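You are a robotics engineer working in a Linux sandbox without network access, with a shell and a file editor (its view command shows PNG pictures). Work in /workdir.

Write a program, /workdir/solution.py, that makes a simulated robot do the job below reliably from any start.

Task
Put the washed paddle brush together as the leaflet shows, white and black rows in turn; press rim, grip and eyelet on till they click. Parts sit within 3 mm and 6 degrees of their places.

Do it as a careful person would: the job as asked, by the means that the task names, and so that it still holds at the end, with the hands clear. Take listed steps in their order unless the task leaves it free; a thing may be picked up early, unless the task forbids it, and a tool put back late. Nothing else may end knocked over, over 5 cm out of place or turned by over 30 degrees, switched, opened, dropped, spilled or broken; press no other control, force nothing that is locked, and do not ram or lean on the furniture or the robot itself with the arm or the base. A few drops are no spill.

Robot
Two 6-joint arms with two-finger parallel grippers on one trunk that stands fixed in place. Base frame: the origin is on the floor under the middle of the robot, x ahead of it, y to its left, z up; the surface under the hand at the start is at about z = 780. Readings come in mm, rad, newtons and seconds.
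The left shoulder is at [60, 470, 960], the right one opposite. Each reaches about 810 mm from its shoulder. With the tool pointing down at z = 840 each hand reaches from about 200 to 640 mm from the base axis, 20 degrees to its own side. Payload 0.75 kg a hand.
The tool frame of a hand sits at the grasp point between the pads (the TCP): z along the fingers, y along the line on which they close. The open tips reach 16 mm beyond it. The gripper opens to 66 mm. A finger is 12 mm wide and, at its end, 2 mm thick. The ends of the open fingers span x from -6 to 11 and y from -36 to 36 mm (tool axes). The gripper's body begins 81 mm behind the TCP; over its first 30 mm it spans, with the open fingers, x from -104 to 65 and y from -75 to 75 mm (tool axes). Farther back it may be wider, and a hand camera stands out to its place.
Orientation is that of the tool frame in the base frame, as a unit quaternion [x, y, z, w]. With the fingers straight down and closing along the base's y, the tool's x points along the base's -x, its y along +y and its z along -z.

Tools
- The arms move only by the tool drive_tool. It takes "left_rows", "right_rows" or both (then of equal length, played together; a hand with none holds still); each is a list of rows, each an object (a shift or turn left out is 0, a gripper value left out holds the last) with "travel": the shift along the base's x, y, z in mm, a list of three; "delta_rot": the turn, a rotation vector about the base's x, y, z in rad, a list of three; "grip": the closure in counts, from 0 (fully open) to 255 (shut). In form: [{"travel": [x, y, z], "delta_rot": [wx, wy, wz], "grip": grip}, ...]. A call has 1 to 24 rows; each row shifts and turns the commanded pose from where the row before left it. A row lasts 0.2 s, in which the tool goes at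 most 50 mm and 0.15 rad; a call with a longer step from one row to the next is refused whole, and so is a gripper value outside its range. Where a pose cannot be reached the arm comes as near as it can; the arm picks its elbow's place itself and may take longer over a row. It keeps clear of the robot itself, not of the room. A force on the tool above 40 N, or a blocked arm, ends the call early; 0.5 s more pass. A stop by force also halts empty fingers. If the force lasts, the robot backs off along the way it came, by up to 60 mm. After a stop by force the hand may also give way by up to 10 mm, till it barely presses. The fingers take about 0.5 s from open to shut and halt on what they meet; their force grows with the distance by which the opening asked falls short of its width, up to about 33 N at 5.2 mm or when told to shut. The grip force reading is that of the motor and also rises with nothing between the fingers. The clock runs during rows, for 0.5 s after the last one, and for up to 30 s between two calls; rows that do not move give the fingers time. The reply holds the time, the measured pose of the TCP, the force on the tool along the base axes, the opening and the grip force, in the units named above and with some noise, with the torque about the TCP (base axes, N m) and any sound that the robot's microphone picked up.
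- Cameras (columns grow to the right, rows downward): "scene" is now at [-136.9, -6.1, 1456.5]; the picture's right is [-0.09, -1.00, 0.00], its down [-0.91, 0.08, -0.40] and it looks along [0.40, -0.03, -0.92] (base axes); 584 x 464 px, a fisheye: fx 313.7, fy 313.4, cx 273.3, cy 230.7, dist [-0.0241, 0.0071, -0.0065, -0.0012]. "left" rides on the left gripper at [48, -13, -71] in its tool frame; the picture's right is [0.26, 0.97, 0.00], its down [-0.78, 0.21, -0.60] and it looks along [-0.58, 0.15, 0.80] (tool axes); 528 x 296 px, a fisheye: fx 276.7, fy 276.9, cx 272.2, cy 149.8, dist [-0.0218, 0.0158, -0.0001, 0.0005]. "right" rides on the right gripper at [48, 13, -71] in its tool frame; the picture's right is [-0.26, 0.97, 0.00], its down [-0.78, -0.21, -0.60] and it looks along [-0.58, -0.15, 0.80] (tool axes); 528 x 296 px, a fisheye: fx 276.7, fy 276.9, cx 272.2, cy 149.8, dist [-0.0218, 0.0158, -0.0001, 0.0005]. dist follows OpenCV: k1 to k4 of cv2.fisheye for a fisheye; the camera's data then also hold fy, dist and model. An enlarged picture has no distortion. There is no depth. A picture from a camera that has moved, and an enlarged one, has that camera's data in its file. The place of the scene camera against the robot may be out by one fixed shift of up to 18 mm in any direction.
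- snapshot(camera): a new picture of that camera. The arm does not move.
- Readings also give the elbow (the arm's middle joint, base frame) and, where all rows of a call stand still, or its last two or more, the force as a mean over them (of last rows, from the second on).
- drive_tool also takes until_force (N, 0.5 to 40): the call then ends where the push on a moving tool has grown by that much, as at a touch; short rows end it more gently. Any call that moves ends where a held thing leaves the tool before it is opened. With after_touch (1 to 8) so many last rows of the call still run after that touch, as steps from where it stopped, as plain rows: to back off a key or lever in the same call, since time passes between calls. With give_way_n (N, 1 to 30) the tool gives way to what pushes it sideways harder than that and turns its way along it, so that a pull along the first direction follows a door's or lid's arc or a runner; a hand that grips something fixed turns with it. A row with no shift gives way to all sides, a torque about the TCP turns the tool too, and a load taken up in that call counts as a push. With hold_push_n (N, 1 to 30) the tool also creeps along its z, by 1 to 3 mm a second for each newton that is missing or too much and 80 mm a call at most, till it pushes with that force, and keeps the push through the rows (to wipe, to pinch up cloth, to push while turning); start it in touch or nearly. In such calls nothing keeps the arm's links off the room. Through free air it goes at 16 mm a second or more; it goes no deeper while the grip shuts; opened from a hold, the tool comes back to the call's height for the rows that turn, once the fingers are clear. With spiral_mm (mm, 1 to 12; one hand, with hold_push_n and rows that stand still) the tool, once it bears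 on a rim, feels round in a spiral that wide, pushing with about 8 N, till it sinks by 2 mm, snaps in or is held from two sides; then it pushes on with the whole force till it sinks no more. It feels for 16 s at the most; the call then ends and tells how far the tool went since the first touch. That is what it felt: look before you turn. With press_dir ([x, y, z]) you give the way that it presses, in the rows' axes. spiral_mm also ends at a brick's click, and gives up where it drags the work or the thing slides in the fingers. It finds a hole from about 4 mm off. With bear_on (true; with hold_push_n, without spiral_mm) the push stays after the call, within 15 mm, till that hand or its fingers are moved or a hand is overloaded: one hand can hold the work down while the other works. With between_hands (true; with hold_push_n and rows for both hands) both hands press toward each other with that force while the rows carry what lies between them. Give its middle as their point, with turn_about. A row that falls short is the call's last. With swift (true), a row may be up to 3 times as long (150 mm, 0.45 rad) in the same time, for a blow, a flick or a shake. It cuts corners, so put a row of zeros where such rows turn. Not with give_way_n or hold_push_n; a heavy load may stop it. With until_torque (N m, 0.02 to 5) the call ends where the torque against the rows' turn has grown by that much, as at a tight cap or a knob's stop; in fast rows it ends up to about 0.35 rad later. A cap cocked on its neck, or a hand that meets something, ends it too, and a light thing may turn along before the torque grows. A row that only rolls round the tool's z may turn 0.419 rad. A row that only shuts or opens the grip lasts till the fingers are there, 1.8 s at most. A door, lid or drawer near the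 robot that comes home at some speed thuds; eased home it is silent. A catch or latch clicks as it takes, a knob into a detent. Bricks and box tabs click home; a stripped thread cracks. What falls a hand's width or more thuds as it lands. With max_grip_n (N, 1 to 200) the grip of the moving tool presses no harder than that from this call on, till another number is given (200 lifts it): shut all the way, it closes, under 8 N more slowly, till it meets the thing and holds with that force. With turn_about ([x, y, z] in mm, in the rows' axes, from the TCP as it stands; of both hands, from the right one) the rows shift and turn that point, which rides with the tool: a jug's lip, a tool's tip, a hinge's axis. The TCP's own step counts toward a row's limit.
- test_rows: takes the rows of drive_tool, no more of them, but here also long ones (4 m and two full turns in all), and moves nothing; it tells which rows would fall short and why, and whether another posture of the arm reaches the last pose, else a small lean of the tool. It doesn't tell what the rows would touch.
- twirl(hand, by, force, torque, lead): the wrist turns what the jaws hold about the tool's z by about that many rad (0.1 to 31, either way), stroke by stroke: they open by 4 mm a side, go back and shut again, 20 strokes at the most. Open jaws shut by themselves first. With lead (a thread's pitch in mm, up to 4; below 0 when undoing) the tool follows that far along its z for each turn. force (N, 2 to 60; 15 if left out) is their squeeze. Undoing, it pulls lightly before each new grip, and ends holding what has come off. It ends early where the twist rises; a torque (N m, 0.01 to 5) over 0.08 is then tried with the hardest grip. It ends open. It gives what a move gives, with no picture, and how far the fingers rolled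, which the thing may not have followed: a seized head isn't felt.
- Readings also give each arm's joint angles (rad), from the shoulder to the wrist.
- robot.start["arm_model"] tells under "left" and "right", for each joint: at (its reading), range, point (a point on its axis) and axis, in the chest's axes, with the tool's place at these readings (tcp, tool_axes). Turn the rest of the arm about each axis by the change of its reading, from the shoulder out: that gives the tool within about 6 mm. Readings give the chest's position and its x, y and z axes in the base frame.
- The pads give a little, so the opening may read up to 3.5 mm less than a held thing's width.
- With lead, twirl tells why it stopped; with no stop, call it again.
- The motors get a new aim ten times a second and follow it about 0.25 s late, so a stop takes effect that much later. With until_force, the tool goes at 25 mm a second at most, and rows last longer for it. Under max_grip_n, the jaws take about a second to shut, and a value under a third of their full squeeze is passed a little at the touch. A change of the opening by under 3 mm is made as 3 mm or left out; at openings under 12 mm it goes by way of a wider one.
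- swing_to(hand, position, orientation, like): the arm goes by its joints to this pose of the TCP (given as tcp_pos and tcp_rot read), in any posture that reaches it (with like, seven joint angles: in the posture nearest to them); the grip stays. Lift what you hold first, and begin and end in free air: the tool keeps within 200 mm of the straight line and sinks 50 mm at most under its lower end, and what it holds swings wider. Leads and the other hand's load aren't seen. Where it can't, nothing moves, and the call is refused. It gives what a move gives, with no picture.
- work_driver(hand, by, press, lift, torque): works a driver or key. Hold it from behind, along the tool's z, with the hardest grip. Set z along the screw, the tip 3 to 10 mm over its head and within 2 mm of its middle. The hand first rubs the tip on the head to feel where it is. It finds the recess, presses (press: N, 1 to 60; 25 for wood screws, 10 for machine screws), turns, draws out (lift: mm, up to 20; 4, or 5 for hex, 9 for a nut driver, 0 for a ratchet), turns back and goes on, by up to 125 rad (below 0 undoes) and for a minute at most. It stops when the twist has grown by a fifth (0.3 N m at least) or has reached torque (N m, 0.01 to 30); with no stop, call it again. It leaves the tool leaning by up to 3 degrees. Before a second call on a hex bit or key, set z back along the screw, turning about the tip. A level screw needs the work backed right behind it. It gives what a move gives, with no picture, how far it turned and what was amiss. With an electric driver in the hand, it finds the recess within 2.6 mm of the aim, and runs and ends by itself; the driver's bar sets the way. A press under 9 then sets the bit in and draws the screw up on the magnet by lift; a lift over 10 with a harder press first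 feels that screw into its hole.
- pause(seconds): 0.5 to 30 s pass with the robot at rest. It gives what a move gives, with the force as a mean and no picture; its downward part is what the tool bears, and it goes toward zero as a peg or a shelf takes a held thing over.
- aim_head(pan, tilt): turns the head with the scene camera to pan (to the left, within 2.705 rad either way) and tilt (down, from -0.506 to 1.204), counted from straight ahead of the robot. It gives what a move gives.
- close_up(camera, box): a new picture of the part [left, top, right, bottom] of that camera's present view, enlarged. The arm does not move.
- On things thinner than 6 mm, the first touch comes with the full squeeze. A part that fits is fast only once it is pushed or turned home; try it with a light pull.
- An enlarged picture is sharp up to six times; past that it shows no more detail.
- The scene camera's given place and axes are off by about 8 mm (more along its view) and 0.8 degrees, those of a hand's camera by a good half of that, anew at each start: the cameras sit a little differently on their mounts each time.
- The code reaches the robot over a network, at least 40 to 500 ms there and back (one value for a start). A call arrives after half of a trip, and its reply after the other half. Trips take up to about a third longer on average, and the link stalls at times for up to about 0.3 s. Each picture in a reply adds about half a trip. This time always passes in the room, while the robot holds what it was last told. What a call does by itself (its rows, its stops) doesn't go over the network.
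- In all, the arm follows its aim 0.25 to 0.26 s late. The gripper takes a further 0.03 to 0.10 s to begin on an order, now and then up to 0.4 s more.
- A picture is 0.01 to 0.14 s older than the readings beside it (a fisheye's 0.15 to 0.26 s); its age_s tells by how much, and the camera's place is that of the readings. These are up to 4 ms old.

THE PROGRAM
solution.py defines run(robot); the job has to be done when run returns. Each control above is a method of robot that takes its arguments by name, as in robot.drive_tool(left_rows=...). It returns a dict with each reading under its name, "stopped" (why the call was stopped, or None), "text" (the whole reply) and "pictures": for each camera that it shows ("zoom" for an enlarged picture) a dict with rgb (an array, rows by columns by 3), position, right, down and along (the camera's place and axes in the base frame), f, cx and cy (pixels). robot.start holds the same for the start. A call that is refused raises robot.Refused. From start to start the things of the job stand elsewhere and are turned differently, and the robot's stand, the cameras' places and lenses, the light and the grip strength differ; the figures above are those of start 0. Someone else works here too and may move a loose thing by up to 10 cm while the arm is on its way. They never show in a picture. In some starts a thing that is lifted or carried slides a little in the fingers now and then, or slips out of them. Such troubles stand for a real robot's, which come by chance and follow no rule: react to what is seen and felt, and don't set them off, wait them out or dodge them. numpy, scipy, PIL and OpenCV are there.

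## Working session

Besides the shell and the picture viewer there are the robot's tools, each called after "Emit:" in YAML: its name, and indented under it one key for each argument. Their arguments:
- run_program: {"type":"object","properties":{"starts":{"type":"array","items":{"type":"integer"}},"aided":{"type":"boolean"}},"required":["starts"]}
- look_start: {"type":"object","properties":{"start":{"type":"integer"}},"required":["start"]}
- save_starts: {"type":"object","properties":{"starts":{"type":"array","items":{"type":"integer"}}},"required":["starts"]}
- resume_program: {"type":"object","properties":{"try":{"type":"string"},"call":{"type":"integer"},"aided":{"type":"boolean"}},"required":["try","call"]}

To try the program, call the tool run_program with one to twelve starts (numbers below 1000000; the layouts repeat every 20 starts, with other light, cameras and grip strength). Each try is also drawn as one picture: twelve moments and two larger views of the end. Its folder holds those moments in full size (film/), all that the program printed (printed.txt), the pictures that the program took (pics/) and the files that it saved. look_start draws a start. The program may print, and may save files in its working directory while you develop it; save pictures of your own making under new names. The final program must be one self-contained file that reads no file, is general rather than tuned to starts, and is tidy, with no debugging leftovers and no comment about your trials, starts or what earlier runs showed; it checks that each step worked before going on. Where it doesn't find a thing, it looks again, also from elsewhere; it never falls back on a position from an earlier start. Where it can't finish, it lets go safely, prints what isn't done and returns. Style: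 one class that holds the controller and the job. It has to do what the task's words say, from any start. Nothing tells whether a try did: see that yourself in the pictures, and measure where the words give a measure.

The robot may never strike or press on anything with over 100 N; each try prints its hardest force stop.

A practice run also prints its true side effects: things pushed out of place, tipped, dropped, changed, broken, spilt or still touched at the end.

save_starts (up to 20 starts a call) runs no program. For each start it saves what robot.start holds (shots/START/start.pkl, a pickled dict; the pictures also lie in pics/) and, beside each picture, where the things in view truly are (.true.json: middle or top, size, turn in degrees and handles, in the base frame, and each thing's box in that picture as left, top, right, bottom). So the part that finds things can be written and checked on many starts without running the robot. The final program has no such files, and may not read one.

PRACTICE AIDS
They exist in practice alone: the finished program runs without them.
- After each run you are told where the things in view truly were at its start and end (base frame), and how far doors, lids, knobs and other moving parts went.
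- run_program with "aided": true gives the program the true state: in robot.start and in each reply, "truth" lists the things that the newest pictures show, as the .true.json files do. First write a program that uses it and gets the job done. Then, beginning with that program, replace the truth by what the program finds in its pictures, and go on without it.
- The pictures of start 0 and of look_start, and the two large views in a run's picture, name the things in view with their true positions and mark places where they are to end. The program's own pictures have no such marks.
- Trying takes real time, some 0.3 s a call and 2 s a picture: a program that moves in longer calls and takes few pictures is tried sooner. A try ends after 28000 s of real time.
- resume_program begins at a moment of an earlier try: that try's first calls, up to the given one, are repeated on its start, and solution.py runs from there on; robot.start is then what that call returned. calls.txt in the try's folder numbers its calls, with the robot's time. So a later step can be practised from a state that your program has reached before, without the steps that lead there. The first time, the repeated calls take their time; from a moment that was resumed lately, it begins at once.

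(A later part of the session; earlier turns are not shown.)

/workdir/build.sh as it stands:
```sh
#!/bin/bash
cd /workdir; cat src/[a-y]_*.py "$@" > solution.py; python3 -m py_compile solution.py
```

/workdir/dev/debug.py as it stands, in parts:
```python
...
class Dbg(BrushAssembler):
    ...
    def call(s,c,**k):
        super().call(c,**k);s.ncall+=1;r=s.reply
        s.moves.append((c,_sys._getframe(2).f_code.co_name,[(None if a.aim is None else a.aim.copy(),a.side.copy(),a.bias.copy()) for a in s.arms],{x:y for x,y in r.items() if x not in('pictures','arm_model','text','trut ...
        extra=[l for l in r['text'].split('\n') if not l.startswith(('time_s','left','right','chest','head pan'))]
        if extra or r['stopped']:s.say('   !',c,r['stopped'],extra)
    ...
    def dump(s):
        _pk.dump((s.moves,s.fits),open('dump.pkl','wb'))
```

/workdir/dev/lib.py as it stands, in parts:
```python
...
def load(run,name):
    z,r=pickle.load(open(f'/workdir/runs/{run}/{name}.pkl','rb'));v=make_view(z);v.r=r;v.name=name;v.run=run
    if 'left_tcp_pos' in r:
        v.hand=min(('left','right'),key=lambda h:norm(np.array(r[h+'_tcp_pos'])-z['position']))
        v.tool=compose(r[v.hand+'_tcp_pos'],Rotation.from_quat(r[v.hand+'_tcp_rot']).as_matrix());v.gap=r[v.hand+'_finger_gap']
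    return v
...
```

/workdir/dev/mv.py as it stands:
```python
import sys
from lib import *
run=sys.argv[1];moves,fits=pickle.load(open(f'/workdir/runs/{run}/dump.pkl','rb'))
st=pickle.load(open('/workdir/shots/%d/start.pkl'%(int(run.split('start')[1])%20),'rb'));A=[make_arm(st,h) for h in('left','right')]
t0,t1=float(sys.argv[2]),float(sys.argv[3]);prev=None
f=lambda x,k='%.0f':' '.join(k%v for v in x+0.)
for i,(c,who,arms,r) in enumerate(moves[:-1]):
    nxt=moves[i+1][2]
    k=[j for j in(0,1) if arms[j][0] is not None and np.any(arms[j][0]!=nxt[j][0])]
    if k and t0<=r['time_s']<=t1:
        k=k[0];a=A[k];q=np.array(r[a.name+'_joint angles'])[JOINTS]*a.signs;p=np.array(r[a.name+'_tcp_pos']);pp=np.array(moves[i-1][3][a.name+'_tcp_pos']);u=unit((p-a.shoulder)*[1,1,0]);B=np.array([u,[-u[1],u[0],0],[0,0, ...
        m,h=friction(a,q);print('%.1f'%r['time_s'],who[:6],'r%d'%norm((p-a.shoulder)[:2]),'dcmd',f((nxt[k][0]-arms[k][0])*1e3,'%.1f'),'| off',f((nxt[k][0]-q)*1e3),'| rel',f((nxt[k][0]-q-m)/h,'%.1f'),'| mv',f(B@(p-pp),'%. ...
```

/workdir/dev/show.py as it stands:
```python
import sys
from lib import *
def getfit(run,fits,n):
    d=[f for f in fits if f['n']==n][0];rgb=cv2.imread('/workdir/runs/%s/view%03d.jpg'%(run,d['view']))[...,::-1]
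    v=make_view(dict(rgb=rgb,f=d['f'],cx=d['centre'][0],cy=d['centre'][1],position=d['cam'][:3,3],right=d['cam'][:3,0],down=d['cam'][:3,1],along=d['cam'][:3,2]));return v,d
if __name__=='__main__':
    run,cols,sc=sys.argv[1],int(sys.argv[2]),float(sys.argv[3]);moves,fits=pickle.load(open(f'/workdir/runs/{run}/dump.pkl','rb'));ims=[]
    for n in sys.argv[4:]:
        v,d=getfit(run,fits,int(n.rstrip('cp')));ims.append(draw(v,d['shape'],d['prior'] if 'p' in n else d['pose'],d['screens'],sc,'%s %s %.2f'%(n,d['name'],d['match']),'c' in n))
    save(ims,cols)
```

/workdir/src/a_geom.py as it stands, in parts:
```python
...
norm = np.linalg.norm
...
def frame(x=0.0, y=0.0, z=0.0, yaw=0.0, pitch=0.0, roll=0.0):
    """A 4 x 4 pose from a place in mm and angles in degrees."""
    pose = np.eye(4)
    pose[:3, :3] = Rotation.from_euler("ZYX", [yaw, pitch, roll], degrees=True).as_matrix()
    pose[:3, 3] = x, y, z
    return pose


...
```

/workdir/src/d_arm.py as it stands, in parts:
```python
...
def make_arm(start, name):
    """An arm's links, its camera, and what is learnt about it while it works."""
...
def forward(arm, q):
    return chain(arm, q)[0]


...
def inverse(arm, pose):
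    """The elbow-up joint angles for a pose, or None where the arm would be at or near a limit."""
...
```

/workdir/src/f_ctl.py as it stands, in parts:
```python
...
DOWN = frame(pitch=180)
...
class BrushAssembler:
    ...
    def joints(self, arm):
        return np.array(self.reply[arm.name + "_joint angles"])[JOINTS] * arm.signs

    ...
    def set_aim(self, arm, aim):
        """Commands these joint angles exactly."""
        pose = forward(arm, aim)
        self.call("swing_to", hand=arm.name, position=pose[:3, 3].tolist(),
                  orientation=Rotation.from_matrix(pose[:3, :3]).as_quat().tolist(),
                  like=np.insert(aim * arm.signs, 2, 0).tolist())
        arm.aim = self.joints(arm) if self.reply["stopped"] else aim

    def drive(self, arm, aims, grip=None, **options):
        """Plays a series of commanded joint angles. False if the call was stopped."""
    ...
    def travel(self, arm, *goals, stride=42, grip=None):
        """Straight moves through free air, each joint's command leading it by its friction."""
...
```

View /workdir/start0/pics/000_scene.png

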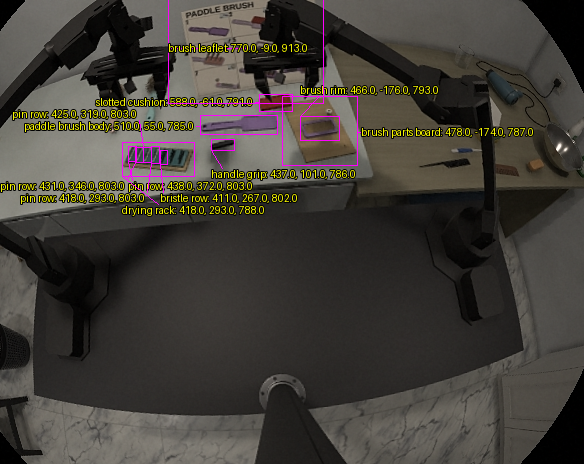

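```bash
cd /workdir && cat list.py && python3 list.py | cut -c1-260; python3 -c "
import json
for t in json.load(open('shots/3/pics/000_scene.true.json'))['things']: print(t)
" | cut -c1-330
```

```text
import json,pickle
for s in range(20):
    things={}
    for c in ['scene','left','right']:
        t=json.load(open(f'shots/{s}/pics/000_{c}.true.json'))
        for x in t['things']:
            things[(x['name'],str(x.get('centre',x.get('top'))))]=x
    st=pickle.load(open(f'shots/{s}/start.pkl','rb'))
    print('---',s, st['left_tcp_pos'],st['right_tcp_pos'],st['head pan, tilt'])
    rows=[]
    for x in things.values():
        if 'row' in x['name']:
            rows.append((x['centre'][1],x['name'][0]))
            r=x
        elif 'size' in x: print('  ',x['name'][-10:],[int(a) for a in x['centre']],int(x['yaw']),x['tilt'] or '', x['foot_top_z'] if x['tilt'] else '',end=';')
        else: print('  ',{k:v for k,v in x.items() if k!='box'},end=';')
    print('   rows',''.join(b for a,b in sorted(rows)))
--- 0 [288.7, 205.1, 1105.4] [348.0, -57.9, 1034.7] [-0.087, 1.159]
   brush body [510, 55, 785] -90  ;   ed cushion [588, -61, 791] -88 7 [780.0, 802.0];   brush rim [466, -176, 793] -80  ;   andle grip [437, 101, 786] 101  ;   ing eyelet [526, -216, 796] -89  ;   arts board [478, -174, 787] -80  ;   rying rack [418, 293, 788
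--- 1 [340.9, 89.5, 1019.8] [354.1, -220.2, 1055.8] [-0.082, 0.674]
   brush body [552, -144, 785] -89  ;   ed cushion [445, -242, 785] 2  ;   brush rim [518, -380, 793] -93  ;   andle grip [611, -127, 786] -39  ;   ing eyelet [447, -111, 788] -29  ;   rying rack [438, 85, 788] -92  ;   arts board [530, -381, 787] -93  ;   row
--- 2 [285.4, 44.6, 1072.4] [310.6, -167.2, 1065.6] [0.024, 1.201]
   brush body [461, -112, 785] -98  ;   ed cushion [404, -150, 790] -4 6 [780.0, 800.0];   brush rim [418, -335, 793] -90  ;   andle grip [298, -155, 786] -179  ;   ing eyelet [535, -154, 788] 139  ;   rying rack [343, 144, 788] -76  ;   arts board [430, -335,
--- 3 [396.7, 362.0, 1018.5] [285.3, -40.5, 1064.0] [0.414, 0.934]
   brush body [405, 46, 785] -103  ;   ed cushion [307, -20, 785] 73  ;   brush rim [368, -185, 793] -90  ;   andle grip [228, -252, 786] -34  ;   ing eyelet [283, -113, 796] -145  ;   rying rack [333, 296, 788] -91  ;   hairbrush [574, 340, 796] 1  ;   {'name
--- 4 [277.8, 79.3, 1070.6] [328.6, -127.2, 988.0] [-0.356, 0.956]
   brush body [524, -64, 785] -78  ;   ed cushion [564, -363, 792] 44 11 [777.0, 808.0];   brush rim [468, -285, 793] -90  ;   andle grip [391, -147, 786] 128  ;   ing eyelet [562, -219, 796] -6  ;   arts board [480, -285, 787] -90  ;   rying rack [404, 172, 7
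--- 5 [280.0, 67.1, 1044.2] [299.6, -186.5, 1091.1] [-0.428, 0.511]
   brush body [467, -118, 785] -101  ;   ed cushion [421, -192, 792] 152 7 [780.0, 804.0];   brush rim [413, -345, 793] -87  ;   andle grip [384, -43, 786] 48  ;   ing eyelet [272, -405, 788] 124  ;   rying rack [391, 144, 788] -85  ;   arts board [425, -344, 
--- 6 [408.9, 339.3, 1026.1] [349.8, -49.4, 1020.2] [0.339, 1.201]
   brush body [510, 55, 785] -90  ;   ed cushion [425, 104, 785] 103  ;   brush rim [468, -188, 793] -91  ;   andle grip [581, -73, 786] 18  ;   ing eyelet [583, 91, 788] -122  ;   rying rack [386, 296, 788] -84  ;   arts board [480, -188, 787] -91  ;   hairbr
--- 7 [285.3, 44.0, 1059.6] [411.2, -299.6, 1032.0] [-0.325, 0.96]
   brush body [438, -124, 785] -105  ;   ed cushion [472, -170, 789] -101 11 [780.0, 799.0];   brush rim [369, -348, 793] -94  ;   andle grip [272, -197, 786] 153  ;   ing eyelet [410, -246, 788] 11 73 [774.0, 802.0];   arts board [381, -349, 787] -94  ;   ryi
--- 8 [276.0, 85.1, 1059.1] [324.4, -138.9, 1043.8] [-0.028, 1.023]
   brush body [439, -63, 785] -89  ;   ed cushion [366, -112, 789] -48 4 [780.0, 797.0];   brush rim [418, -285, 793] -90  ;   andle grip [546, -49, 786] 177  ;   ing eyelet [578, -91, 788] -17  ;   rying rack [356, 189, 788] -102  ;   arts board [430, -285, 7
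--- 9 [319.9, 150.8, 1041.5] [281.5, -63.2, 1055.2] [-0.086, 0.579]
   brush body [408, 7, 785] -90  ;   ed cushion [436, -115, 793] -91 1 [787.0, 798.0];   brush rim [366, -233, 793] -90  ;   andle grip [314, 77, 786] -30  ;   ing eyelet [336, 12, 788] 125  ;   rying rack [283, 244, 788] -75  ;   arts board [378, -233, 787] -
--- 10 [301.7, 183.8, 1102.8] [327.3, -131.6, 1056.2] [-0.37, 0.754]
   brush body [503, 37, 785] -86  ;   ed cushion [561, -76, 790] -28 6 [780.0, 800.0];   brush rim [468, -235, 793] -90  ;   andle grip [378, -280, 794] -86  ;   ing eyelet [579, -414, 765] -24 73 [753.0, 777.0];   arts board [480, -235, 787] -90  ;   rying ra
--- 11 [270.8, 102.3, 1059.5] [313.4, -162.1, 1038.1] [-0.084, 0.724]
   brush body [467, -75, 785] -88  ;   ed cushion [520, 18, 785] -107  ;   brush rim [417, -331, 793] -91  ;   andle grip [534, -122, 786] -72  ;   rying rack [338, 129, 788] -101  ;   arts board [429, -331, 787] -91  ;   sh leaflet [690, -120, 913] -95  ;   r
--- 12 [262.9, 120.6, 1092.9] [313.8, -162.2, 1096.9] [-0.422, 0.972]
   brush body [548, -60, 785] -106  ;   ed cushion [454, -128, 789] 131 4 [780.0, 798.0];   brush rim [518, -285, 793] -90  ;   andle grip [752, -362, 786] 160  ;   ing eyelet [379, -365, 788] 178  ;   rying rack [483, 195, 788] -101  ;   arts board [530, -285
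--- 13 [319.9, 149.8, 1018.6] [330.3, -123.4, 988.0] [0.035, 0.457]
   brush body [599, 19, 785] -91  ;   ed cushion [456, 33, 785] -59  ;   brush rim [515, -234, 793] -90  ;   andle grip [396, -330, 786] -178  ;   ing eyelet [611, -293, 796] 11  ;   rying rack [459, 238, 788] -90  ;   arts board [527, -234, 787] -90  ;   rows
--- 14 [345.3, 69.7, 986.8] [386.2, -270.2, 1074.3] [-0.469, 1.103]
   brush body [453, -102, 785] -89  ;   ed cushion [449, -236, 793] -162 1 [787.0, 798.0];   brush rim [417, -342, 793] -89  ;   andle grip [516, -318, 794] -156  ;   ing eyelet [299, -131, 788] 34  ;   rying rack [357, 130, 788] -95  ;   arts board [429, -342
--- 15 [345.3, 69.6, 987.4] [344.8, -235.4, 1082.0] [0.098, 1.016]
   brush body [387, -105, 785] -77  ;   ed cushion [455, -287, 793] 34  ;   brush rim [362, -345, 793] -87  ;   andle grip [504, -421, 786] 3  ;   ing eyelet [239, -172, 788] -134  ;   rying rack [300, 137, 788] -76  ;   arts board [374, -344, 787] -87  ;   ha
--- 16 [369.9, 299.5, 1071.5] [341.7, -84.9, 987.2] [0.363, 1.009]
   brush body [412, 28, 785] -65  ;   ed cushion [486, 10, 789] -49 6 [780.0, 798.0];   brush rim [368, -185, 793] -90  ;   andle grip [252, -64, 786] -158  ;   ing eyelet [232, -130, 788] -25  ;   arts board [380, -185, 787] -90  ;   rying rack [301, 294, 788
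--- 17 [332.6, 118.6, 1042.9] [334.9, -109.9, 1012.3] [0.25, 0.782]
   brush body [458, -37, 785] -91  ;   ed cushion [504, -65, 790] -119 7 [780.0, 800.0];   brush rim [415, -273, 793] -93  ;   andle grip [300, -238, 792] 164 11 [780.0, 804.0];   ing eyelet [475, -301, 796] 119  ;   rying rack [351, 179, 788] -102  ;   arts b
--- 18 [340.9, 89.7, 1017.6] [306.9, -175.2, 1089.0] [-0.367, 0.84]
   brush body [527, -63, 785] -100  ;   ed cushion [546, -171, 791] 114 7 [780.0, 802.0];   brush rim [468, -335, 793] -90  ;   andle grip [321, -37, 786] -129  ;   ing eyelet [563, -348, 796] 140  ;   rying rack [398, 134, 788] -95  ;   arts board [480, -335,
--- 19 [337.1, 103.6, 1033.6] [329.1, -126.1, 988.1] [0.283, 0.581]
   brush body [590, -27, 785] -108  ;   ed cushion [602, -291, 793] -86  ;   brush rim [512, -297, 793] -86  ;   andle grip [558, -128, 793] -9  ;   ing eyelet [502, -36, 788] -86  ;   rying rack [427, 182, 788] -87  ;   arts board [524, -296, 787] -86  ;   ro
{'name': 'paddle brush body', 'centre': [405.0, 46.0, 785.0], 'size': [226.0, 58.0, 11.0], 'yaw': -103.0, 'tilt': 0, 'foot_top_z': [780.0, 791.0], 'box': [307, 208, 381, 259]}
{'name': 'pin row', 'centre': [335.0, 377.0, 803.0], 'size': [5.0, 45.0, 23.0], 'yaw': -91.0, 'tilt': 0, 'foot_top_z': [791.0, 814.0]}
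{'name': 'bristle row', 'centre': [332.0, 269.0, 802.0], 'size': [5.0, 45.0, 21.0], 'yaw': -91.0, 'tilt': 0, 'foot_top_z': [791.0, 812.0]}
{'name': 'pin row', 'centre': [334.0, 350.0, 803.0], 'size': [5.0, 45.0, 23.0], 'yaw': -91.0, 'tilt': 0, 'foot_top_z': [791.0, 814.0]}
{'name': 'bristle row', 'centre': [331.0, 242.0, 802.0], 'size': [5.0, 45.0, 21.0], 'yaw': -91.0, 'tilt': 0, 'foot_top_z': [791.0, 812.0]}
{'name': 'pin row', 'centre': [333.0, 323.0, 803.0], 'size': [5.0, 45.0, 23.0], 'yaw': -91.0, 'tilt': 0, 'foot_top_z': [791.0, 814.0]}
{'name': 'bristle row', 'centre': [331.0, 215.0, 802.0], 'size': [5.0, 45.0, 21.0], 'yaw': -91.0, 'tilt': 0, 'foot_top_z': [791.0, 812.0]}
{'name': 'pin row', 'centre': [333.0, 296.0, 803.0], 'size': [5.0, 45.0, 23.0], 'yaw': -91.0, 'tilt': 0, 'foot_top_z': [791.0, 814.0]}
{'name': 'slotted cushion', 'centre': [307.0, -20.0, 785.0], 'size': [96.0, 51.0, 10.0], 'yaw': 73.0, 'tilt': 0, 'foot_top_z': [780.0, 790.0], 'box': [336, 250, 377, 284]}
{'name': 'brush rim', 'centre': [368.0, -185.0, 793.0], 'size': [104.0, 58.0, 10.0], 'yaw': -90.0, 'tilt': 0, 'foot_top_z': [788.0, 798.0], 'box': [399, 251, 437, 283]}
{'name': 'handle grip', 'centre': [228.0, -252.0, 786.0], 'size': [66.0, 15.0, 12.0], 'yaw': -34.0, 'tilt': 0, 'foot_top_z': [780.0, 792.0], 'box': [423, 311, 443, 329]}
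{'name': 'hanging eyelet', 'centre': [283.0, -113.0, 796.0], 'size': [18.0, 18.0, 16.0], 'yaw': -145.0, 'tilt': 0, 'foot_top_z': [788.0, 803.0], 'box': [386, 279, 393, 287]}
{'name': 'drying rack', 'centre': [333.0, 296.0, 788.0], 'size': [205.0, 75.0, 16.0], 'yaw': -91.0, 'tilt': 0, 'foot_top_z': [780.0, 796.0], 'box': [210, 200, 287, 245]}
{'name': 'hairbrush', 'centre': [574.0, 340.0, 796.0], 'size': [224.0, 56.0, 33.0], 'yaw': 1.0, 'tilt': 0, 'foot_top_z': [780.0, 813.0], 'box': [251, 140, 286, 185]}
{'name': 'hair clump', 'centre': [646.0, 342.0, 814.0], 'corners': [[682.0, 317.0, 806.0], [681.0, 370.0, 811.0], [611.0, 368.0, 806.0], [612.0, 315.0, 807.0]], 'top_z': 824.0, 'box': [264, 136, 287, 157]}
{'name': 'hairbrush', 'centre': [563.0, 486.0, 796.0], 'size': [224.0, 56.0, 33.0], 'yaw': 9.0, 'tilt': 0, 'foot_top_z': [780.0, 813.0], 'box': [213, 130, 240, 176]}
```

```bash
cd /workdir && rm -f v/a.png && python3 dev/show.py 009_start3 3 0.9 2 3 9 12 13 14
```

```text
(no output)
```

View /workdir/v/a.png

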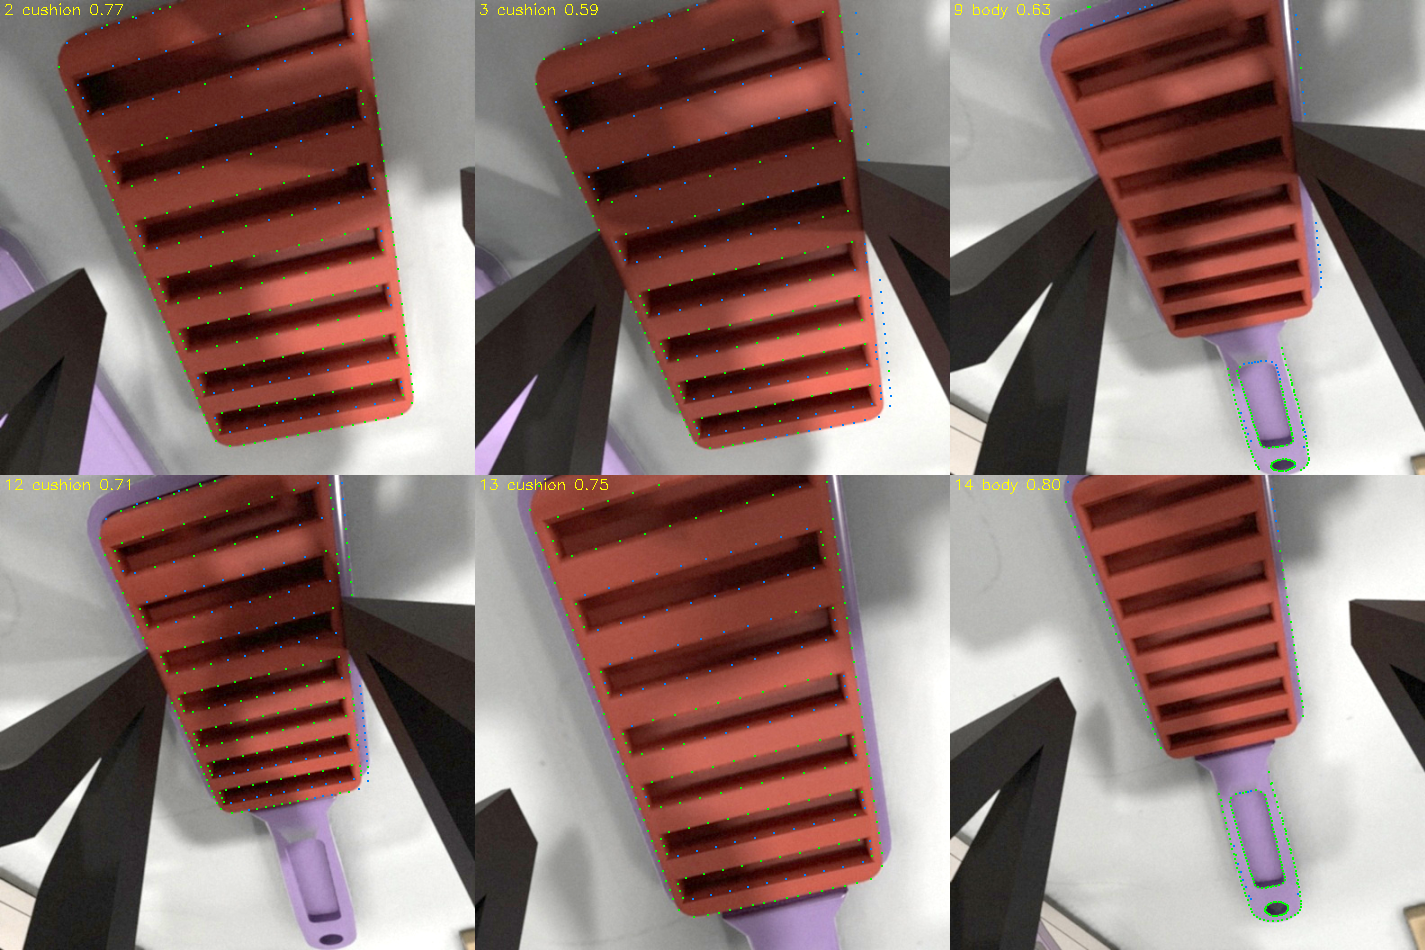

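```bash
cd /workdir && python3 dev/mv.py 009_start3 9 36 | cut -c1-170; python3 - <<'E'
import pickle
m,f=pickle.load(open('/workdir/runs/009_start3/dump.pkl','rb'))
print(m[10][3])
st=pickle.load(open('/workdir/shots/3/start.pkl','rb'))
print({k:v for k,v in st['pictures']['right'].items() if k!='rgb'})
E
tail -25 runs/009_start3/printed.txt | cut -c1-250; ls runs/008_start3 runs/006_start3
```

```text
10.2 travel r504 dcmd 1.4 81.5 -56.4 28.7 -6.3 -42.5 | off 1 -3 -20 3 3 -8 | rel 0.2 1.2 -1.4 0.6 1.2 -1.7 | mv 4.9 -4.4 -31.4 F 0.6
11.4 settle r505 dcmd 0.0 16.0 0.0 11.5 -6.9 -14.6 | off 1 -2 -17 3 4 -6 | rel 0.2 1.3 -1.1 0.7 1.5 -1.4 | mv 0.6 -2.0 -7.0 F 0.6
12.2 settle r503 dcmd 0.0 3.5 0.0 1.6 11.3 0.0 | off 1 -7 -11 2 4 -4 | rel 0.2 1.0 -0.6 0.4 1.3 -1.0 | mv -2.1 -0.8 -3.6 F 0.5
13.1 settle r503 dcmd -0.7 0.0 -5.5 0.0 5.6 0.0 | off 0 -7 -16 2 4 -4 | rel 0.1 1.0 -1.0 0.4 1.5 -1.0 | mv -0.1 0.3 0.8 F 0.7
13.9 settle r504 dcmd 0.0 0.0 -2.7 0.0 0.0 0.0 | off 0 -9 -12 2 -1 -4 | rel 0.1 0.9 -0.7 0.4 0.5 -1.0 | mv 0.9 0.0 1.1 F 0.7
15.1 travel r501 dcmd 9.9 3.8 43.1 -22.3 -48.3 22.6 | off 3 -5 1 -4 -9 5 | rel 0.7 1.1 0.4 -1.0 -1.2 1.2 | mv -2.8 -0.1 -8.4 F 1.5
16.0 settle r502 dcmd 0.0 1.5 0.0 0.0 -12.2 0.0 | off 3 -7 -2 -3 -6 2 | rel 0.7 1.0 0.1 -0.8 -0.7 0.5 | mv 1.6 -0.1 -2.5 F 1.5
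16.8 settle r502 dcmd 0.0 0.0 0.0 -1.3 -3.8 0.0 | off 3 -11 -2 -5 -10 2 | rel 0.7 0.8 0.1 -1.1 -1.4 0.5 | mv -0.3 0.1 -1.7 F 1.3
17.6 settle r505 dcmd 0.0 0.0 -28.3 -0.9 20.5 0.0 | off 3 -11 -12 -4 -2 -2 | rel 0.7 0.8 -0.7 -0.8 0.3 -0.4 | mv 3.5 0.1 4.6 F 0.4
18.5 settle r507 dcmd 0.0 2.4 0.0 0.0 7.6 0.0 | off 3 -8 -9 -4 5 -2 | rel 0.7 0.9 -0.4 -0.8 1.6 -0.4 | mv 1.3 0.1 0.8 F 1.5
19.3 settle r505 dcmd 0.0 3.8 0.0 0.0 12.2 0.0 | off 3 -5 -9 -4 8 0 | rel 0.7 1.1 -0.4 -0.8 2.3 0.1 | mv -1.8 -0.2 0.0 F 0.6
20.1 settle r503 dcmd 0.0 3.7 0.0 -0.8 4.0 0.0 | off 3 -4 -9 -4 7 0 | rel 0.7 1.2 -0.4 -1.0 2.1 0.1 | mv -1.7 -0.0 -1.6 F 0.9
23.6 travel r504 dcmd 3.3 -51.3 -15.9 -5.0 23.1 6.1 | off 4 -38 -15 -0 2 -2 | rel 0.8 -0.8 -1.0 -0.1 1.1 -0.4 | mv 0.8 -0.0 11.8 F -3.2
24.9 travel r503 dcmd 0.0 -45.1 -24.8 9.2 69.9 -9.5 | off 4 -36 -17 2 4 -3 | rel 0.8 -0.7 -1.2 0.4 1.5 -0.7 | mv -0.1 -1.9 30.8 F -2.5
27.0 travel r544 dcmd 130.2 188.3 -301.7 -11.3 157.5 222.0 | off -1 -7 0 -5 -6 1 | rel -0.3 1.0 0.3 -1.0 -0.6 0.2 | mv 45.0 -65.5 5.8 F 0.4
29.1 travel r558 dcmd -13.5 80.0 -70.5 -0.7 -45.6 -21.2 | off -3 -7 -19 -3 -1 -4 | rel -0.6 1.0 -1.2 -0.7 0.4 -0.9 | mv 13.9 6.9 -30.2 F 0.7
30.6 travel r555 dcmd 2.0 0.3 50.3 -2.1 -31.5 15.9 | off -1 -10 1 -0 -3 3 | rel -0.2 0.9 0.4 -0.1 -0.0 0.6 | mv -3.1 1.2 -10.3 F 1.9
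31.5 settle r555 dcmd 12.6 0.0 0.0 0.0 -6.7 0.0 | off 4 -10 -2 -0 -1 -0 | rel 0.9 0.9 0.1 -0.1 0.4 -0.1 | mv 0.4 -4.6 -1.5 F 1.9
32.3 settle r560 dcmd 0.0 0.0 -23.0 -4.0 0.0 2.3 | off 4 -12 -8 -2 -6 -0 | rel 0.9 0.8 -0.3 -0.5 -0.6 -0.0 | mv 4.2 -0.7 4.0 F 0.7
33.2 settle r557 dcmd 0.0 3.6 0.0 -6.8 18.0 0.0 | off 4 -10 -8 -4 3 -0 | rel 0.9 0.9 -0.3 -0.9 1.2 -0.0 | mv -2.1 1.1 -0.2 F -0.5
34.0 settle r557 dcmd 0.0 3.2 0.0 -1.8 1.5 0.0 | off 4 -7 -8 -4 5 3 | rel 0.9 1.0 -0.3 -0.9 1.5 0.7 | mv -0.1 0.3 -0.2 F 1.0
34.8 settle r556 dcmd 0.0 2.9 0.0 0.0 1.3 4.0 | off 4 -6 -12 -3 6 4 | rel 0.9 1.1 -0.7 -0.6 1.8 0.9 | mv -1.0 0.4 -2.1 F 0.8
{'stopped': None, 'time_s': 16.8, 'left_tcp_pos': [278.8, 449.6, 996.2], 'left_tcp_rot': [0.001, 1.0, 0.002, -0.01], 'left_ft_force': [2.0, -0.5, 0.7], 'left_moment': [-0.05, 0.02, 0.03], 'left_finger_gap': 66.0, 'left_grasp_force': 0.0, 'left_joint angles': [0.094, -0.426, 0.0, 2.204, -0.002, 1.382, 0.094], 'left_elbow': [-10.0, 477.1, 1258.2], 'right_tcp_pos': [308.6, -33.3, 798.6], 'right_tcp_rot': [-0.584, 0.811, -0.017, -0.013], 'right_ft_force': [-1.2, -4.3, 1.3], 'right_moment': [-0.07, 0.0, 0.0], 'right_finger_gap': 66.0, 'right_grasp_force': 0.1, 'right_joint angles': [1.061, 0.742, 0.0, 1.326, -0.023, 1.114, -0.178], 'right_elbow': [179.9, -255.1, 1141.0], 'chest position': [0.0, 0.0, 960.0], 'chest axes': [[1.0, 0.0, 0.0], [0.0, 1.0, 0.0], [0.0, 0.0, 1.0]], 'head pan, tilt': [0.414, 0.934]}
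{'position': array([ 237.8,  -27.4, 1135.6]), 'right': array([ 0.2508,  0.9679, -0.0155]), 'down': array([ 0.782 , -0.1931,  0.5927]), 'along': array([ 0.5707, -0.1608, -0.8053]), 'f': 276.7, 'cx': 272.2, 'cy': 149.8, 'fy': 276.9, 'dist': array([-0.0218,  0.0158, -0.0001,  0.0005]), 'model': 'fisheye', 'age_s': 0.183}
ost recent call last):
  File "solution.py", line 846, in run
    b.park(R);cu.pose=cu.pose@frame(yaw=round(yaw_of(inv(cu.pose)@body.pose)/180)*180)
    ~~~~~~^^^
  File "solution.py", line 836, in park
    else:s.goto(arm,T)
         ~~~~~~^^^^^^^
  File "solution.py", line 806, in goto
    s.travel(arm,*([up(H,z-H[2,3])] if H[2,3]<z-10 else []),up(T,z+12-T[2,3]),T,grip=grip)
    ~~~~~~~~^^^^^^^^^^^^^^^^^^^^^^^^^^^^^^^^^^^^^^^^^^^^^^^^^^^^^^^^^^^^^^^^^^^^^^^^^^^^^^
  File "solution.py", line 648, in travel
    raise Trouble("a pose is out of reach")
<run_path>.Trouble: a pose is out of reach

runs/006_start3:
calls.txt
film
film.png
log.pkl
pics
printed.txt
solution.py

runs/008_start3:
calls.txt
film
film.png
log.pkl
pics
printed.txt
solution.py
```

```bash
cd /workdir && cat > dev/exp2.py <<'E'

def run(robot):
    b=Dbg(robot);L,R=b.arms;rec=[]
    def note(tag):
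        rec.append((tag,b.reply['time_s'],R.aim.copy(),b.joints(R),np.array(b.reply['right_tcp_pos']),np.array(b.reply['right_ft_force'])))
    b.set_aim(L,inverse(L,frame(280,450,1000)@DOWN))
    for r in(520,400):
        T=frame(60+r*.8,-470+r*.6,840,37)@DOWN
        b.set_aim(R,inverse(R,frame(z=60)@T));b.travel(R,T);note('arrive')
        for k in range(3):b.call('pause',seconds=.5+k);note('pause')
        for j,st,n in((4,3,9),(2,3,12),(1,4,13),(0,2,7),(3,3,5)):
            for sg in(-1,1):
                for k in range(n):
                    a=R.aim.copy();a[j]+=sg*st*1e-3;b.set_aim(R,a);note('j%d%+d'%(j+1,sg))
                b.call('pause',seconds=1);note('pause')
    _pk.dump(rec,open('rec.pkl','wb'))
E
./build.sh dev/debug.py dev/exp2.py
```

```text
(no output)
```

Emit:
run_program:
  starts: [3]

```text
start 3: the program ran to its end; ended at 204 s after 215 calls; force stops 0; side effects: none; picture: runs/010_start3/film.png
truly, at the start (base frame, mm): paddle brush body middle [405.0, 46.0, 785.0], turned -103.0 degrees; pin row middle [335.0, 377.0, 803.0], turned -91.0 degrees; bristle row middle [332.0, 269.0, 802.0], turned -91.0 degrees; pin row middle [334.0, 350.0, 803.0], turned -91.0 degrees; bristle row middle [331.0, 242.0, 802.0], turned -91.0 degrees; pin row middle [333.0, 323.0, 803.0], turned -91.0 degrees; bristle row middle [331.0, 215.0, 802.0], turned -91.0 degrees; pin row middle [333.0, 296.0, 803.0], turned -91.0 degrees; slotted cushion middle [307.0, -20.0, 785.0], turned 73.0 degrees; brush rim middle [368.0, -185.0, 793.0], turned -90.0 degrees; handle grip middle [228.0, -252.0, 786.0], turned -34.0 degrees; hanging eyelet middle [283.0, -113.0, 796.0], turned -145.0 degrees; drying rack middle [333.0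, 296.0, 788.0], turned -91.0 degrees; hairbrush middle [574.0, 340.0, 796.0], turned 1.0 degrees; hair clump middle [646.0, 342.0, 814.0]; hairbrush middle [563.0, 486.0, 796.0], turned 9.0 degrees
truly, at the end (base frame, mm): paddle brush body middle [405.0, 46.0, 785.0], turned -103.0 degrees; pin row middle [335.0, 377.0, 803.0], turned -91.0 degrees; bristle row middle [332.0, 269.0, 802.0], turned -91.0 degrees; pin row middle [334.0, 350.0, 803.0], turned -91.0 degrees; bristle row middle [331.0, 242.0, 802.0], turned -91.0 degrees; pin row middle [333.0, 323.0, 803.0], turned -91.0 degrees; bristle row middle [331.0, 215.0, 802.0], turned -91.0 degrees; pin row middle [333.0, 296.0, 803.0], turned -91.0 degrees; slotted cushion middle [307.0, -20.0, 785.0], turned 73.0 degrees; brush rim middle [368.0, -185.0, 793.0], turned -90.0 degrees; handle grip middle [228.0, -252.0, 786.0], turned -34.0 degrees; hanging eyelet middle [283.0, -113.0, 796.0], turned -145.0 degrees; brush parts board middle [380.0, -185.0, 787.0], turned -90.0 degrees; drying rack middle [333.0, 296.0, 788.0], turned -91.0 degrees; brush leaflet middle [641.0, 13.0, 913.0], turned -86.0 degrees; hairbrush middle [563.0, 486.0, 796.0], turned 9.0 degrees
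```

```bash
cd /workdir && cat > dev/an5.py <<'E'
from lib import *
rec=pickle.load(open('runs/010_start3/rec.pkl','rb'))
f=lambda x,k='%.0f':' '.join(k%v for v in np.array(x)+0.)
u=np.array([.8,.6,0]);B=np.array([u,[-u[1],u[0],0],[0,0,1]])
import itertools
i=0
for tag,g in itertools.groupby(range(len(rec)),lambda i:rec[i][0]):
    g=list(g)
    if tag[0]!='j':
        for i in g:print(tag,'off',f((rec[i][2]-rec[i][3])*1e3),'mv',f(B@(rec[i][4]-rec[i-1][4]),'%.1f') if tag!='arrive' else '')
    else:
        j=int(tag[1])-1
        print(tag,'off',f([(rec[i][2]-rec[i][3])[j]*1e3 for i in g]),'| others',f((rec[g[-1]][3]-rec[g[0]-1][3])*1e3),'| mv',f([norm(rec[i][4]-rec[i-1][4]) for i in g],'%.1f'))
E
python3 dev/an5.py
```

```text
arrive off -3 -13 10 0 -11 4 mv 
pause off -3 -13 10 0 -9 4 mv 0.1 -0.3 -0.5
pause off -2 -14 10 0 -9 4 mv -0.3 0.1 -0.5
pause off -2 -14 8 0 -7 4 mv -0.6 0.5 -0.8
j5-1 off -10 -8 -6 -7 -10 -3 -6 -5 -8 | others 0 0 12 0 -26 4 | mv 0.2 1.7 0.9 0.4 0.1 1.2 0.1 1.1 0.1
pause off -2 -16 -4 0 -6 0 mv -0.1 0.1 -0.1
j5+1 off -3 0 4 6 9 1 -1 2 5 | others 0 -2 4 0 16 3 | mv 0.0 0.1 0.7 0.6 0.4 2.3 0.8 0.0 0.3
pause off -2 -14 -9 0 7 -3 mv -0.2 0.0 -0.2
j3-1 off -12 -14 -10 -6 -9 -10 -11 -7 -7 -10 -13 -12 | others 0 2 -33 -2 7 0 | mv 0.7 0.3 2.4 2.0 0.2 2.3 0.2 2.3 1.1 1.8 0.0 0.8
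pause off -2 -16 -12 2 -2 -3 mv 0.3 0.0 0.3
j3+1 off -9 -6 -3 -4 -2 -5 -5 -4 -4 -8 -5 -6 | others 0 -2 30 4 -3 -3 | mv 0.1 0.0 0.5 1.2 0.5 2.2 1.5 0.6 1.7 2.6 0.8 1.8
pause off -2 -14 -6 2 1 -1 mv -0.0 0.5 -0.1
j2-1 off -20 -22 -26 -30 -34 -38 -35 -39 -40 -39 -41 -36 -40 | others 0 -26 -2 0 5 -3 | mv 0.8 0.4 0.4 1.0 0.4 0.3 3.5 0.4 1.4 3.2 1.2 3.8 1.0
pause off -2 -38 -4 2 -4 2 mv 0.2 0.1 0.4
j2+1 off -34 -29 -25 -21 -17 -13 -9 -8 -4 -7 -5 -8 -4 | others 0 18 4 2 -5 3 | mv 0.2 0.4 0.5 1.1 0.1 0.6 0.4 2.4 0.2 3.4 0.7 3.5 0.4
pause off -2 -6 -8 0 1 -1 mv -0.5 0.2 -0.5
j1-1 off -4 -2 -4 -3 -3 -5 -5 | others -11 3 0 -2 3 0 | mv 0.2 1.5 0.9 1.9 0.8 0.6 0.9
pause off -5 -9 -8 2 -2 -1 mv -0.0 0.1 -0.2
j1+1 off -3 -1 1 3 5 5 4 | others 5 2 -2 4 2 -1 | mv 0.1 0.0 0.1 0.5 0.1 1.6 1.4
pause off 4 -11 -6 -2 -4 0 mv 0.1 -0.1 0.0
j4-1 off -1 -4 -7 -3 -1 | others 2 0 0 -16 0 5 | mv 0.4 0.1 0.1 1.3 0.1
pause off 0 -11 -6 -1 -4 -5 mv -0.1 -0.1 -0.1
j4+1 off 2 5 4 7 3 | others 0 2 0 11 -5 0 | mv 0.1 0.1 0.6 0.1 1.3
pause off 0 -13 -6 3 0 -5 mv -0.1 -0.2 -0.1
arrive off -2 3 -7 2 -5 -4 mv 
pause off -2 -1 -7 2 -3 -4 mv -0.4 0.1 -1.7
pause off -2 -1 -7 2 -3 -4 mv -0.1 -0.0 -0.3
pause off -2 -2 -7 2 -3 -4 mv -0.1 -0.2 -0.4
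j5-1 off -6 -9 -0 -3 -6 -9 2 -1 -4 | others 0 6 -2 0 -26 -4 | mv 1.8 0.2 2.4 0.0 0.5 0.1 2.6 0.1 0.0
pause off -2 -8 -5 2 -4 -0 mv 0.1 -0.1 0.0
j5+1 off -1 2 -0 3 4 7 -2 -1 2 | others 0 1 0 2 21 2 | mv 0.0 0.0 0.9 0.0 0.7 0.0 2.6 0.1 0.0
pause off -2 -9 -5 0 2 -2 mv -0.1 -0.1 -0.1
j3-1 off -8 -11 -11 -12 -11 -9 -12 -15 -11 -14 -10 -8 | others 0 2 -33 2 8 -7 | mv 0.4 0.4 1.5 0.7 1.4 2.1 0.7 0.3 2.8 0.5 2.4 2.0
pause off -2 -11 -6 -2 -6 5 mv 0.3 0.0 0.2
j3+1 off -3 -0 -1 -3 -0 -2 -3 -0 -2 -1 -3 -0 | others -2 0 30 -2 -8 4 | mv 0.1 0.1 0.6 1.8 0.4 2.4 1.2 0.3 2.1 0.8 2.3 0.6
pause off 0 -11 -0 0 1 1 mv -0.4 0.0 -0.2
j2-1 off -15 -19 -23 -27 -29 -28 -32 -31 -33 -32 -32 -28 -32 | others 2 -31 3 -2 2 0 | mv 0.5 1.9 1.3 0.8 1.0 2.1 0.2 1.7 1.4 2.1 1.1 4.0 0.1
pause off -2 -30 -3 2 -1 1 mv 0.1 -0.1 0.3
j2+1 off -26 -22 -18 -12 -8 -4 -2 -5 -3 -2 -5 -3 -8 | others -2 30 2 5 2 -2 | mv 0.1 0.4 0.6 0.3 0.5 0.8 0.9 2.3 1.3 1.0 3.2 0.7 3.8
pause off 0 -8 -5 -3 -3 3 mv 0.1 0.0 0.0
j1-1 off -2 -2 -4 -3 -5 -3 -5 | others -9 0 0 -3 -4 2 | mv 0.0 0.5 1.3 1.3 0.2 1.9 0.1
pause off -4 -8 -5 0 1 1 mv -0.1 0.1 -0.1
j1+1 off -2 0 2 4 3 5 4 | others 6 1 -2 0 6 0 | mv 0.1 0.0 0.1 0.1 1.2 0.9 1.3
pause off 4 -9 -3 0 -5 1 mv 0.0 -0.1 0.0
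j4-1 off 0 -3 -2 -5 -5 | others 2 0 0 -10 -2 0 | mv 0.2 0.0 0.6 0.1 0.6
pause off 2 -9 -5 -5 -3 1 mv 0.1 -0.1 -0.1
j4+1 off -2 -2 1 4 3 | others 0 2 0 7 -2 3 | mv 0.0 0.5 0.1 0.1 0.8
pause off 2 -11 -5 3 -1 -2 mv -0.1 -0.1 -0.1
```

```bash
cd /workdir && cat > dev/an5.py <<'E'
from lib import *
rec=pickle.load(open('runs/010_start3/rec.pkl','rb'))
f=lambda x,k='%.0f':' '.join(k%v for v in np.array(x)+0.)
u=np.array([.8,.6,0]);B=np.array([u,[-u[1],u[0],0],[0,0,1]])
st=pickle.load(open('/workdir/shots/3/start.pkl','rb'));a=make_arm(st,'right')
k0=[i for i,r in enumerate(rec) if r[0]=='arrive'][1]
for i in list(range(k0,k0+40)):
    r=rec[i];print(r[0],'%.1f'%r[1],'dq',f((r[3]-rec[i-1][3])*1e3),'| off',f((r[2]-r[3])*1e3),'| mv',f(B@(r[4]-rec[i-1][4]),'%.1f'),'| fk-read',f(B@(forward(a,r[3])[:3,3]-r[4]),'%.1f'),'F',f(r[5]))
E
python3 dev/an5.py
```

```text
arrive 105.3 dq 2 -367 625 1 -268 -5 | off -2 3 -7 2 -5 -4 | mv -119.4 -1.2 7.4 | fk-read -0.6 -0.2 -0.6 F 0 1 2
pause 106.4 dq 0 4 0 0 -2 0 | off -2 -1 -7 2 -3 -4 | mv -0.4 0.1 -1.7 | fk-read -0.3 -0.3 -0.5 F 0 -0 2
pause 108.5 dq 0 0 0 0 0 0 | off -2 -1 -7 2 -3 -4 | mv -0.1 -0.0 -0.3 | fk-read -0.1 -0.2 -0.2 F -1 -0 1
pause 111.6 dq 0 1 0 0 0 0 | off -2 -2 -7 2 -3 -4 | mv -0.1 -0.2 -0.4 | fk-read -0.1 -0.1 -0.2 F 0 -0 0
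j5-1 112.5 dq 0 4 0 0 0 0 | off -2 -6 -7 2 -6 -4 | mv -0.6 0.2 -1.7 | fk-read -0.0 -0.3 -0.1 F -2 -1 2
j5-1 113.3 dq 0 2 0 0 0 0 | off -2 -8 -7 2 -9 -4 | mv 0.1 0.0 -0.2 | fk-read -0.4 -0.3 -0.7 F -3 -1 1
j5-1 114.1 dq 0 0 0 -1 -12 0 | off -2 -8 -7 3 -0 -4 | mv 2.4 0.1 -0.2 | fk-read -0.4 -0.2 -0.5 F -1 -1 1
j5-1 114.9 dq 0 0 0 0 0 0 | off -2 -8 -7 3 -3 -4 | mv 0.0 0.0 0.0 | fk-read -0.4 -0.2 -0.5 F -1 -1 1
j5-1 115.8 dq 0 0 0 3 0 -4 | off -2 -8 -7 0 -6 -0 | mv 0.3 -0.5 -0.1 | fk-read -0.7 -0.2 -0.4 F -2 -1 2
j5-1 116.6 dq 0 0 -2 0 0 0 | off -2 -8 -5 0 -9 -0 | mv 0.1 0.0 0.0 | fk-read -0.1 -0.2 0.1 F -1 -2 1
j5-1 117.4 dq 0 0 0 -2 -14 0 | off -2 -8 -5 2 2 -0 | mv 2.6 -0.1 0.0 | fk-read 0.1 0.1 0.1 F 2 0 0
j5-1 118.2 dq 0 0 0 0 0 0 | off -2 -8 -5 2 -1 -0 | mv 0.1 0.1 -0.1 | fk-read 0.1 0.0 0.2 F -2 -1 0
j5-1 119.0 dq 0 0 0 0 0 0 | off -2 -8 -5 2 -4 -0 | mv 0.0 0.0 0.0 | fk-read 0.1 0.0 0.2 F -1 -2 -0
pause 120.7 dq 0 0 0 0 0 0 | off -2 -8 -5 2 -4 -0 | mv 0.1 -0.1 0.0 | fk-read -0.0 0.1 0.2 F -2 -1 0
j5+1 121.5 dq 0 0 0 0 0 0 | off -2 -8 -5 2 -1 -0 | mv 0.0 0.0 0.0 | fk-read -0.0 0.1 0.2 F 0 -1 0
j5+1 122.3 dq 0 1 0 0 0 0 | off -2 -9 -5 2 2 -0 | mv 0.0 0.0 0.0 | fk-read -0.1 0.1 -0.2 F 0 -0 1
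j5+1 123.1 dq 0 0 0 2 5 -1 | off -2 -9 -5 0 -0 1 | mv -0.8 -0.1 -0.1 | fk-read -0.3 -0.1 -0.1 F -0 0 -1
j5+1 124.0 dq 0 0 0 0 0 0 | off -2 -9 -5 0 3 1 | mv 0.0 0.0 0.0 | fk-read -0.3 -0.1 -0.1 F -1 -1 0
j5+1 124.8 dq 0 0 0 0 2 -2 | off -2 -9 -5 0 4 3 | mv -0.7 0.3 0.1 | fk-read -0.0 -0.3 -0.2 F -0 -1 -0
j5+1 125.6 dq 0 0 0 0 0 0 | off -2 -9 -5 0 7 3 | mv 0.0 0.0 0.0 | fk-read -0.0 -0.3 -0.2 F -0 0 1
j5+1 126.4 dq 0 0 0 0 12 3 | off -2 -9 -5 0 -2 -0 | mv -2.6 -0.3 0.1 | fk-read 0.2 -0.0 -0.3 F -2 -1 -0
j5+1 127.2 dq 0 0 0 0 2 2 | off -2 -9 -5 0 -1 -2 | mv -0.1 0.1 0.0 | fk-read -0.1 -0.1 -0.3 F -1 -0 2
j5+1 128.1 dq 0 0 0 0 0 0 | off -2 -9 -5 0 2 -2 | mv 0.0 0.0 0.0 | fk-read -0.1 -0.1 -0.3 F 0 -0 1
pause 129.7 dq 0 0 0 0 0 0 | off -2 -9 -5 0 2 -2 | mv -0.1 -0.1 -0.1 | fk-read -0.1 -0.0 -0.2 F 0 -1 0
j3-1 130.5 dq 0 0 0 0 3 0 | off -2 -9 -8 0 -1 -2 | mv -0.4 0.1 0.0 | fk-read -0.2 -0.1 -0.2 F -2 -1 0
j3-1 131.3 dq 0 0 0 0 0 0 | off -2 -9 -11 0 -1 -2 | mv -0.2 0.2 -0.3 | fk-read 0.0 -0.3 0.1 F -2 -3 -0
j3-1 132.2 dq 0 0 -3 -2 0 0 | off -2 -9 -11 2 -1 -2 | mv 1.3 0.3 0.6 | fk-read -0.2 -0.2 0.2 F -1 -1 1
j3-1 133.0 dq 0 0 -2 0 0 0 | off -2 -9 -12 2 -1 -2 | mv 0.6 0.0 0.3 | fk-read -0.0 -0.2 0.4 F -4 -2 0
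j3-1 133.8 dq 0 0 -4 0 0 0 | off -2 -9 -11 2 -1 -2 | mv 0.9 0.1 1.0 | fk-read 0.6 -0.3 0.3 F -3 -2 -1
j3-1 134.6 dq 0 0 -5 0 2 0 | off -2 -9 -9 2 -3 -2 | mv 1.8 -0.2 1.0 | fk-read 0.3 -0.1 0.5 F -3 -2 0
j3-1 135.4 dq 0 0 0 5 0 -5 | off -2 -9 -12 -3 -3 3 | mv 0.2 -0.6 0.2 | fk-read 0.1 -0.2 0.3 F -2 -2 0
j3-1 136.3 dq 0 2 0 0 0 -2 | off -2 -11 -15 -3 -3 5 | mv 0.2 0.2 0.1 | fk-read -0.3 -0.5 -0.6 F -2 -2 -0
j3-1 137.1 dq 0 0 -7 0 0 0 | off -2 -11 -11 -3 -3 5 | mv 2.4 -0.0 1.5 | fk-read -0.0 -0.5 -0.4 F -3 -1 -0
j3-1 137.9 dq 0 0 0 -1 0 0 | off -2 -11 -14 -2 -3 5 | mv 0.5 0.3 0.1 | fk-read -0.5 -0.6 -0.5 F -2 -1 1
j3-1 138.7 dq 0 0 -7 0 0 0 | off -2 -11 -10 -2 -3 5 | mv 2.0 -0.0 1.3 | fk-read 0.2 -0.6 -0.1 F -3 -2 0
j3-1 139.6 dq 0 0 -5 0 3 0 | off -2 -11 -8 -2 -6 5 | mv 1.6 -0.1 1.2 | fk-read -0.1 -0.5 -0.1 F -2 -2 -0
pause 141.2 dq 0 0 -2 0 0 0 | off -2 -11 -6 -2 -6 5 | mv 0.3 0.0 0.2 | fk-read 0.4 -0.6 0.2 F -2 -2 0
j3+1 142.0 dq 0 0 0 0 0 0 | off -2 -11 -3 -2 -6 5 | mv 0.1 -0.1 0.1 | fk-read 0.3 -0.5 0.1 F -0 0 1
j3+1 142.8 dq 0 0 0 0 0 0 | off -2 -11 -0 -2 -6 5 | mv 0.1 0.1 -0.1 | fk-read 0.2 -0.6 0.2 F 1 0 1
j3+1 143.6 dq 0 0 4 0 -5 0 | off -2 -11 -1 -2 -1 5 | mv 0.0 0.0 -0.6 | fk-read -0.3 -0.6 -0.1 F 1 0 1
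```

```bash
cd /workdir && cat > dev/exp2.py <<'E'

def run(robot):
    b=Dbg(robot);L,R=b.arms;rec=[]
    def note(tag):
        rec.append((tag,b.reply['time_s'],R.aim.copy(),b.joints(R),np.array(b.reply['right_tcp_pos']),np.array(b.reply['right_tcp_rot'])))
    b.set_aim(L,inverse(L,frame(280,450,1000)@DOWN))
    for r in(520,):
        T=frame(60+r*.8,-470+r*.6,840,37)@DOWN
        b.set_aim(R,inverse(R,frame(z=60)@T));b.travel(R,T)
        a=R.aim.copy();a[1]-=.016;b.set_aim(R,a);base=a
        for name,A,st in(('j5',[0,0,0,0,25,0],[0,0,0,0,1.5,0]),('j4',[0,0,0,20,0,0],[0,0,0,1.5,0,0]),('j3',[0,0,22,0,0,0],[0,0,.75,0,0,0]),('j1',[14,0,0,0,0,0],[.6,0,0,0,0,0]),('j456',[0,0,0,20,25,20],[0,0,0,0,1.5,0])):
            A=np.array(A)*1e-3;st=np.array(st)*1e-3
            for mode in('swing','rows'):
                for d in(0,0,0,1,2,3,4,5,5,3,1,0):
                    if mode=='swing':b.set_aim(R,base-A);b.set_aim(R,base+d*st)
                    else:b.drive(R,[base-A,base-A,base+d*st])
                    note(name+mode)
    _pk.dump(rec,open('rec.pkl','wb'))
E
./build.sh dev/debug.py dev/exp2.py
cat > dev/an5.py <<'E'
from lib import *
import itertools
rec=pickle.load(open('runs/%s/rec.pkl'%sys.argv[1],'rb'))
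f=lambda x,k='%.0f':' '.join(k%v for v in np.array(x)+0.)
u=np.array([.8,.6,0]);B=np.array([u,[-u[1],u[0],0],[0,0,1]])
st=pickle.load(open('/workdir/shots/3/start.pkl','rb'));a=make_arm(st,'right')
for tag,g in itertools.groupby(rec,lambda r:r[0]):
    g=list(g);E=np.array([B@(r[4]-forward(a,r[2])[:3,3]) for r in g]);E-=np.median(E,0)
    print(tag,'dt %.1f'%(g[1][1]-g[0][1]),'rad',f(E[:,0],'%.1f'),'| tan',f(E[:,1],'%.1f'),'| z',f(E[:,2],'%.1f'))
E
```

```text
(no output)
```

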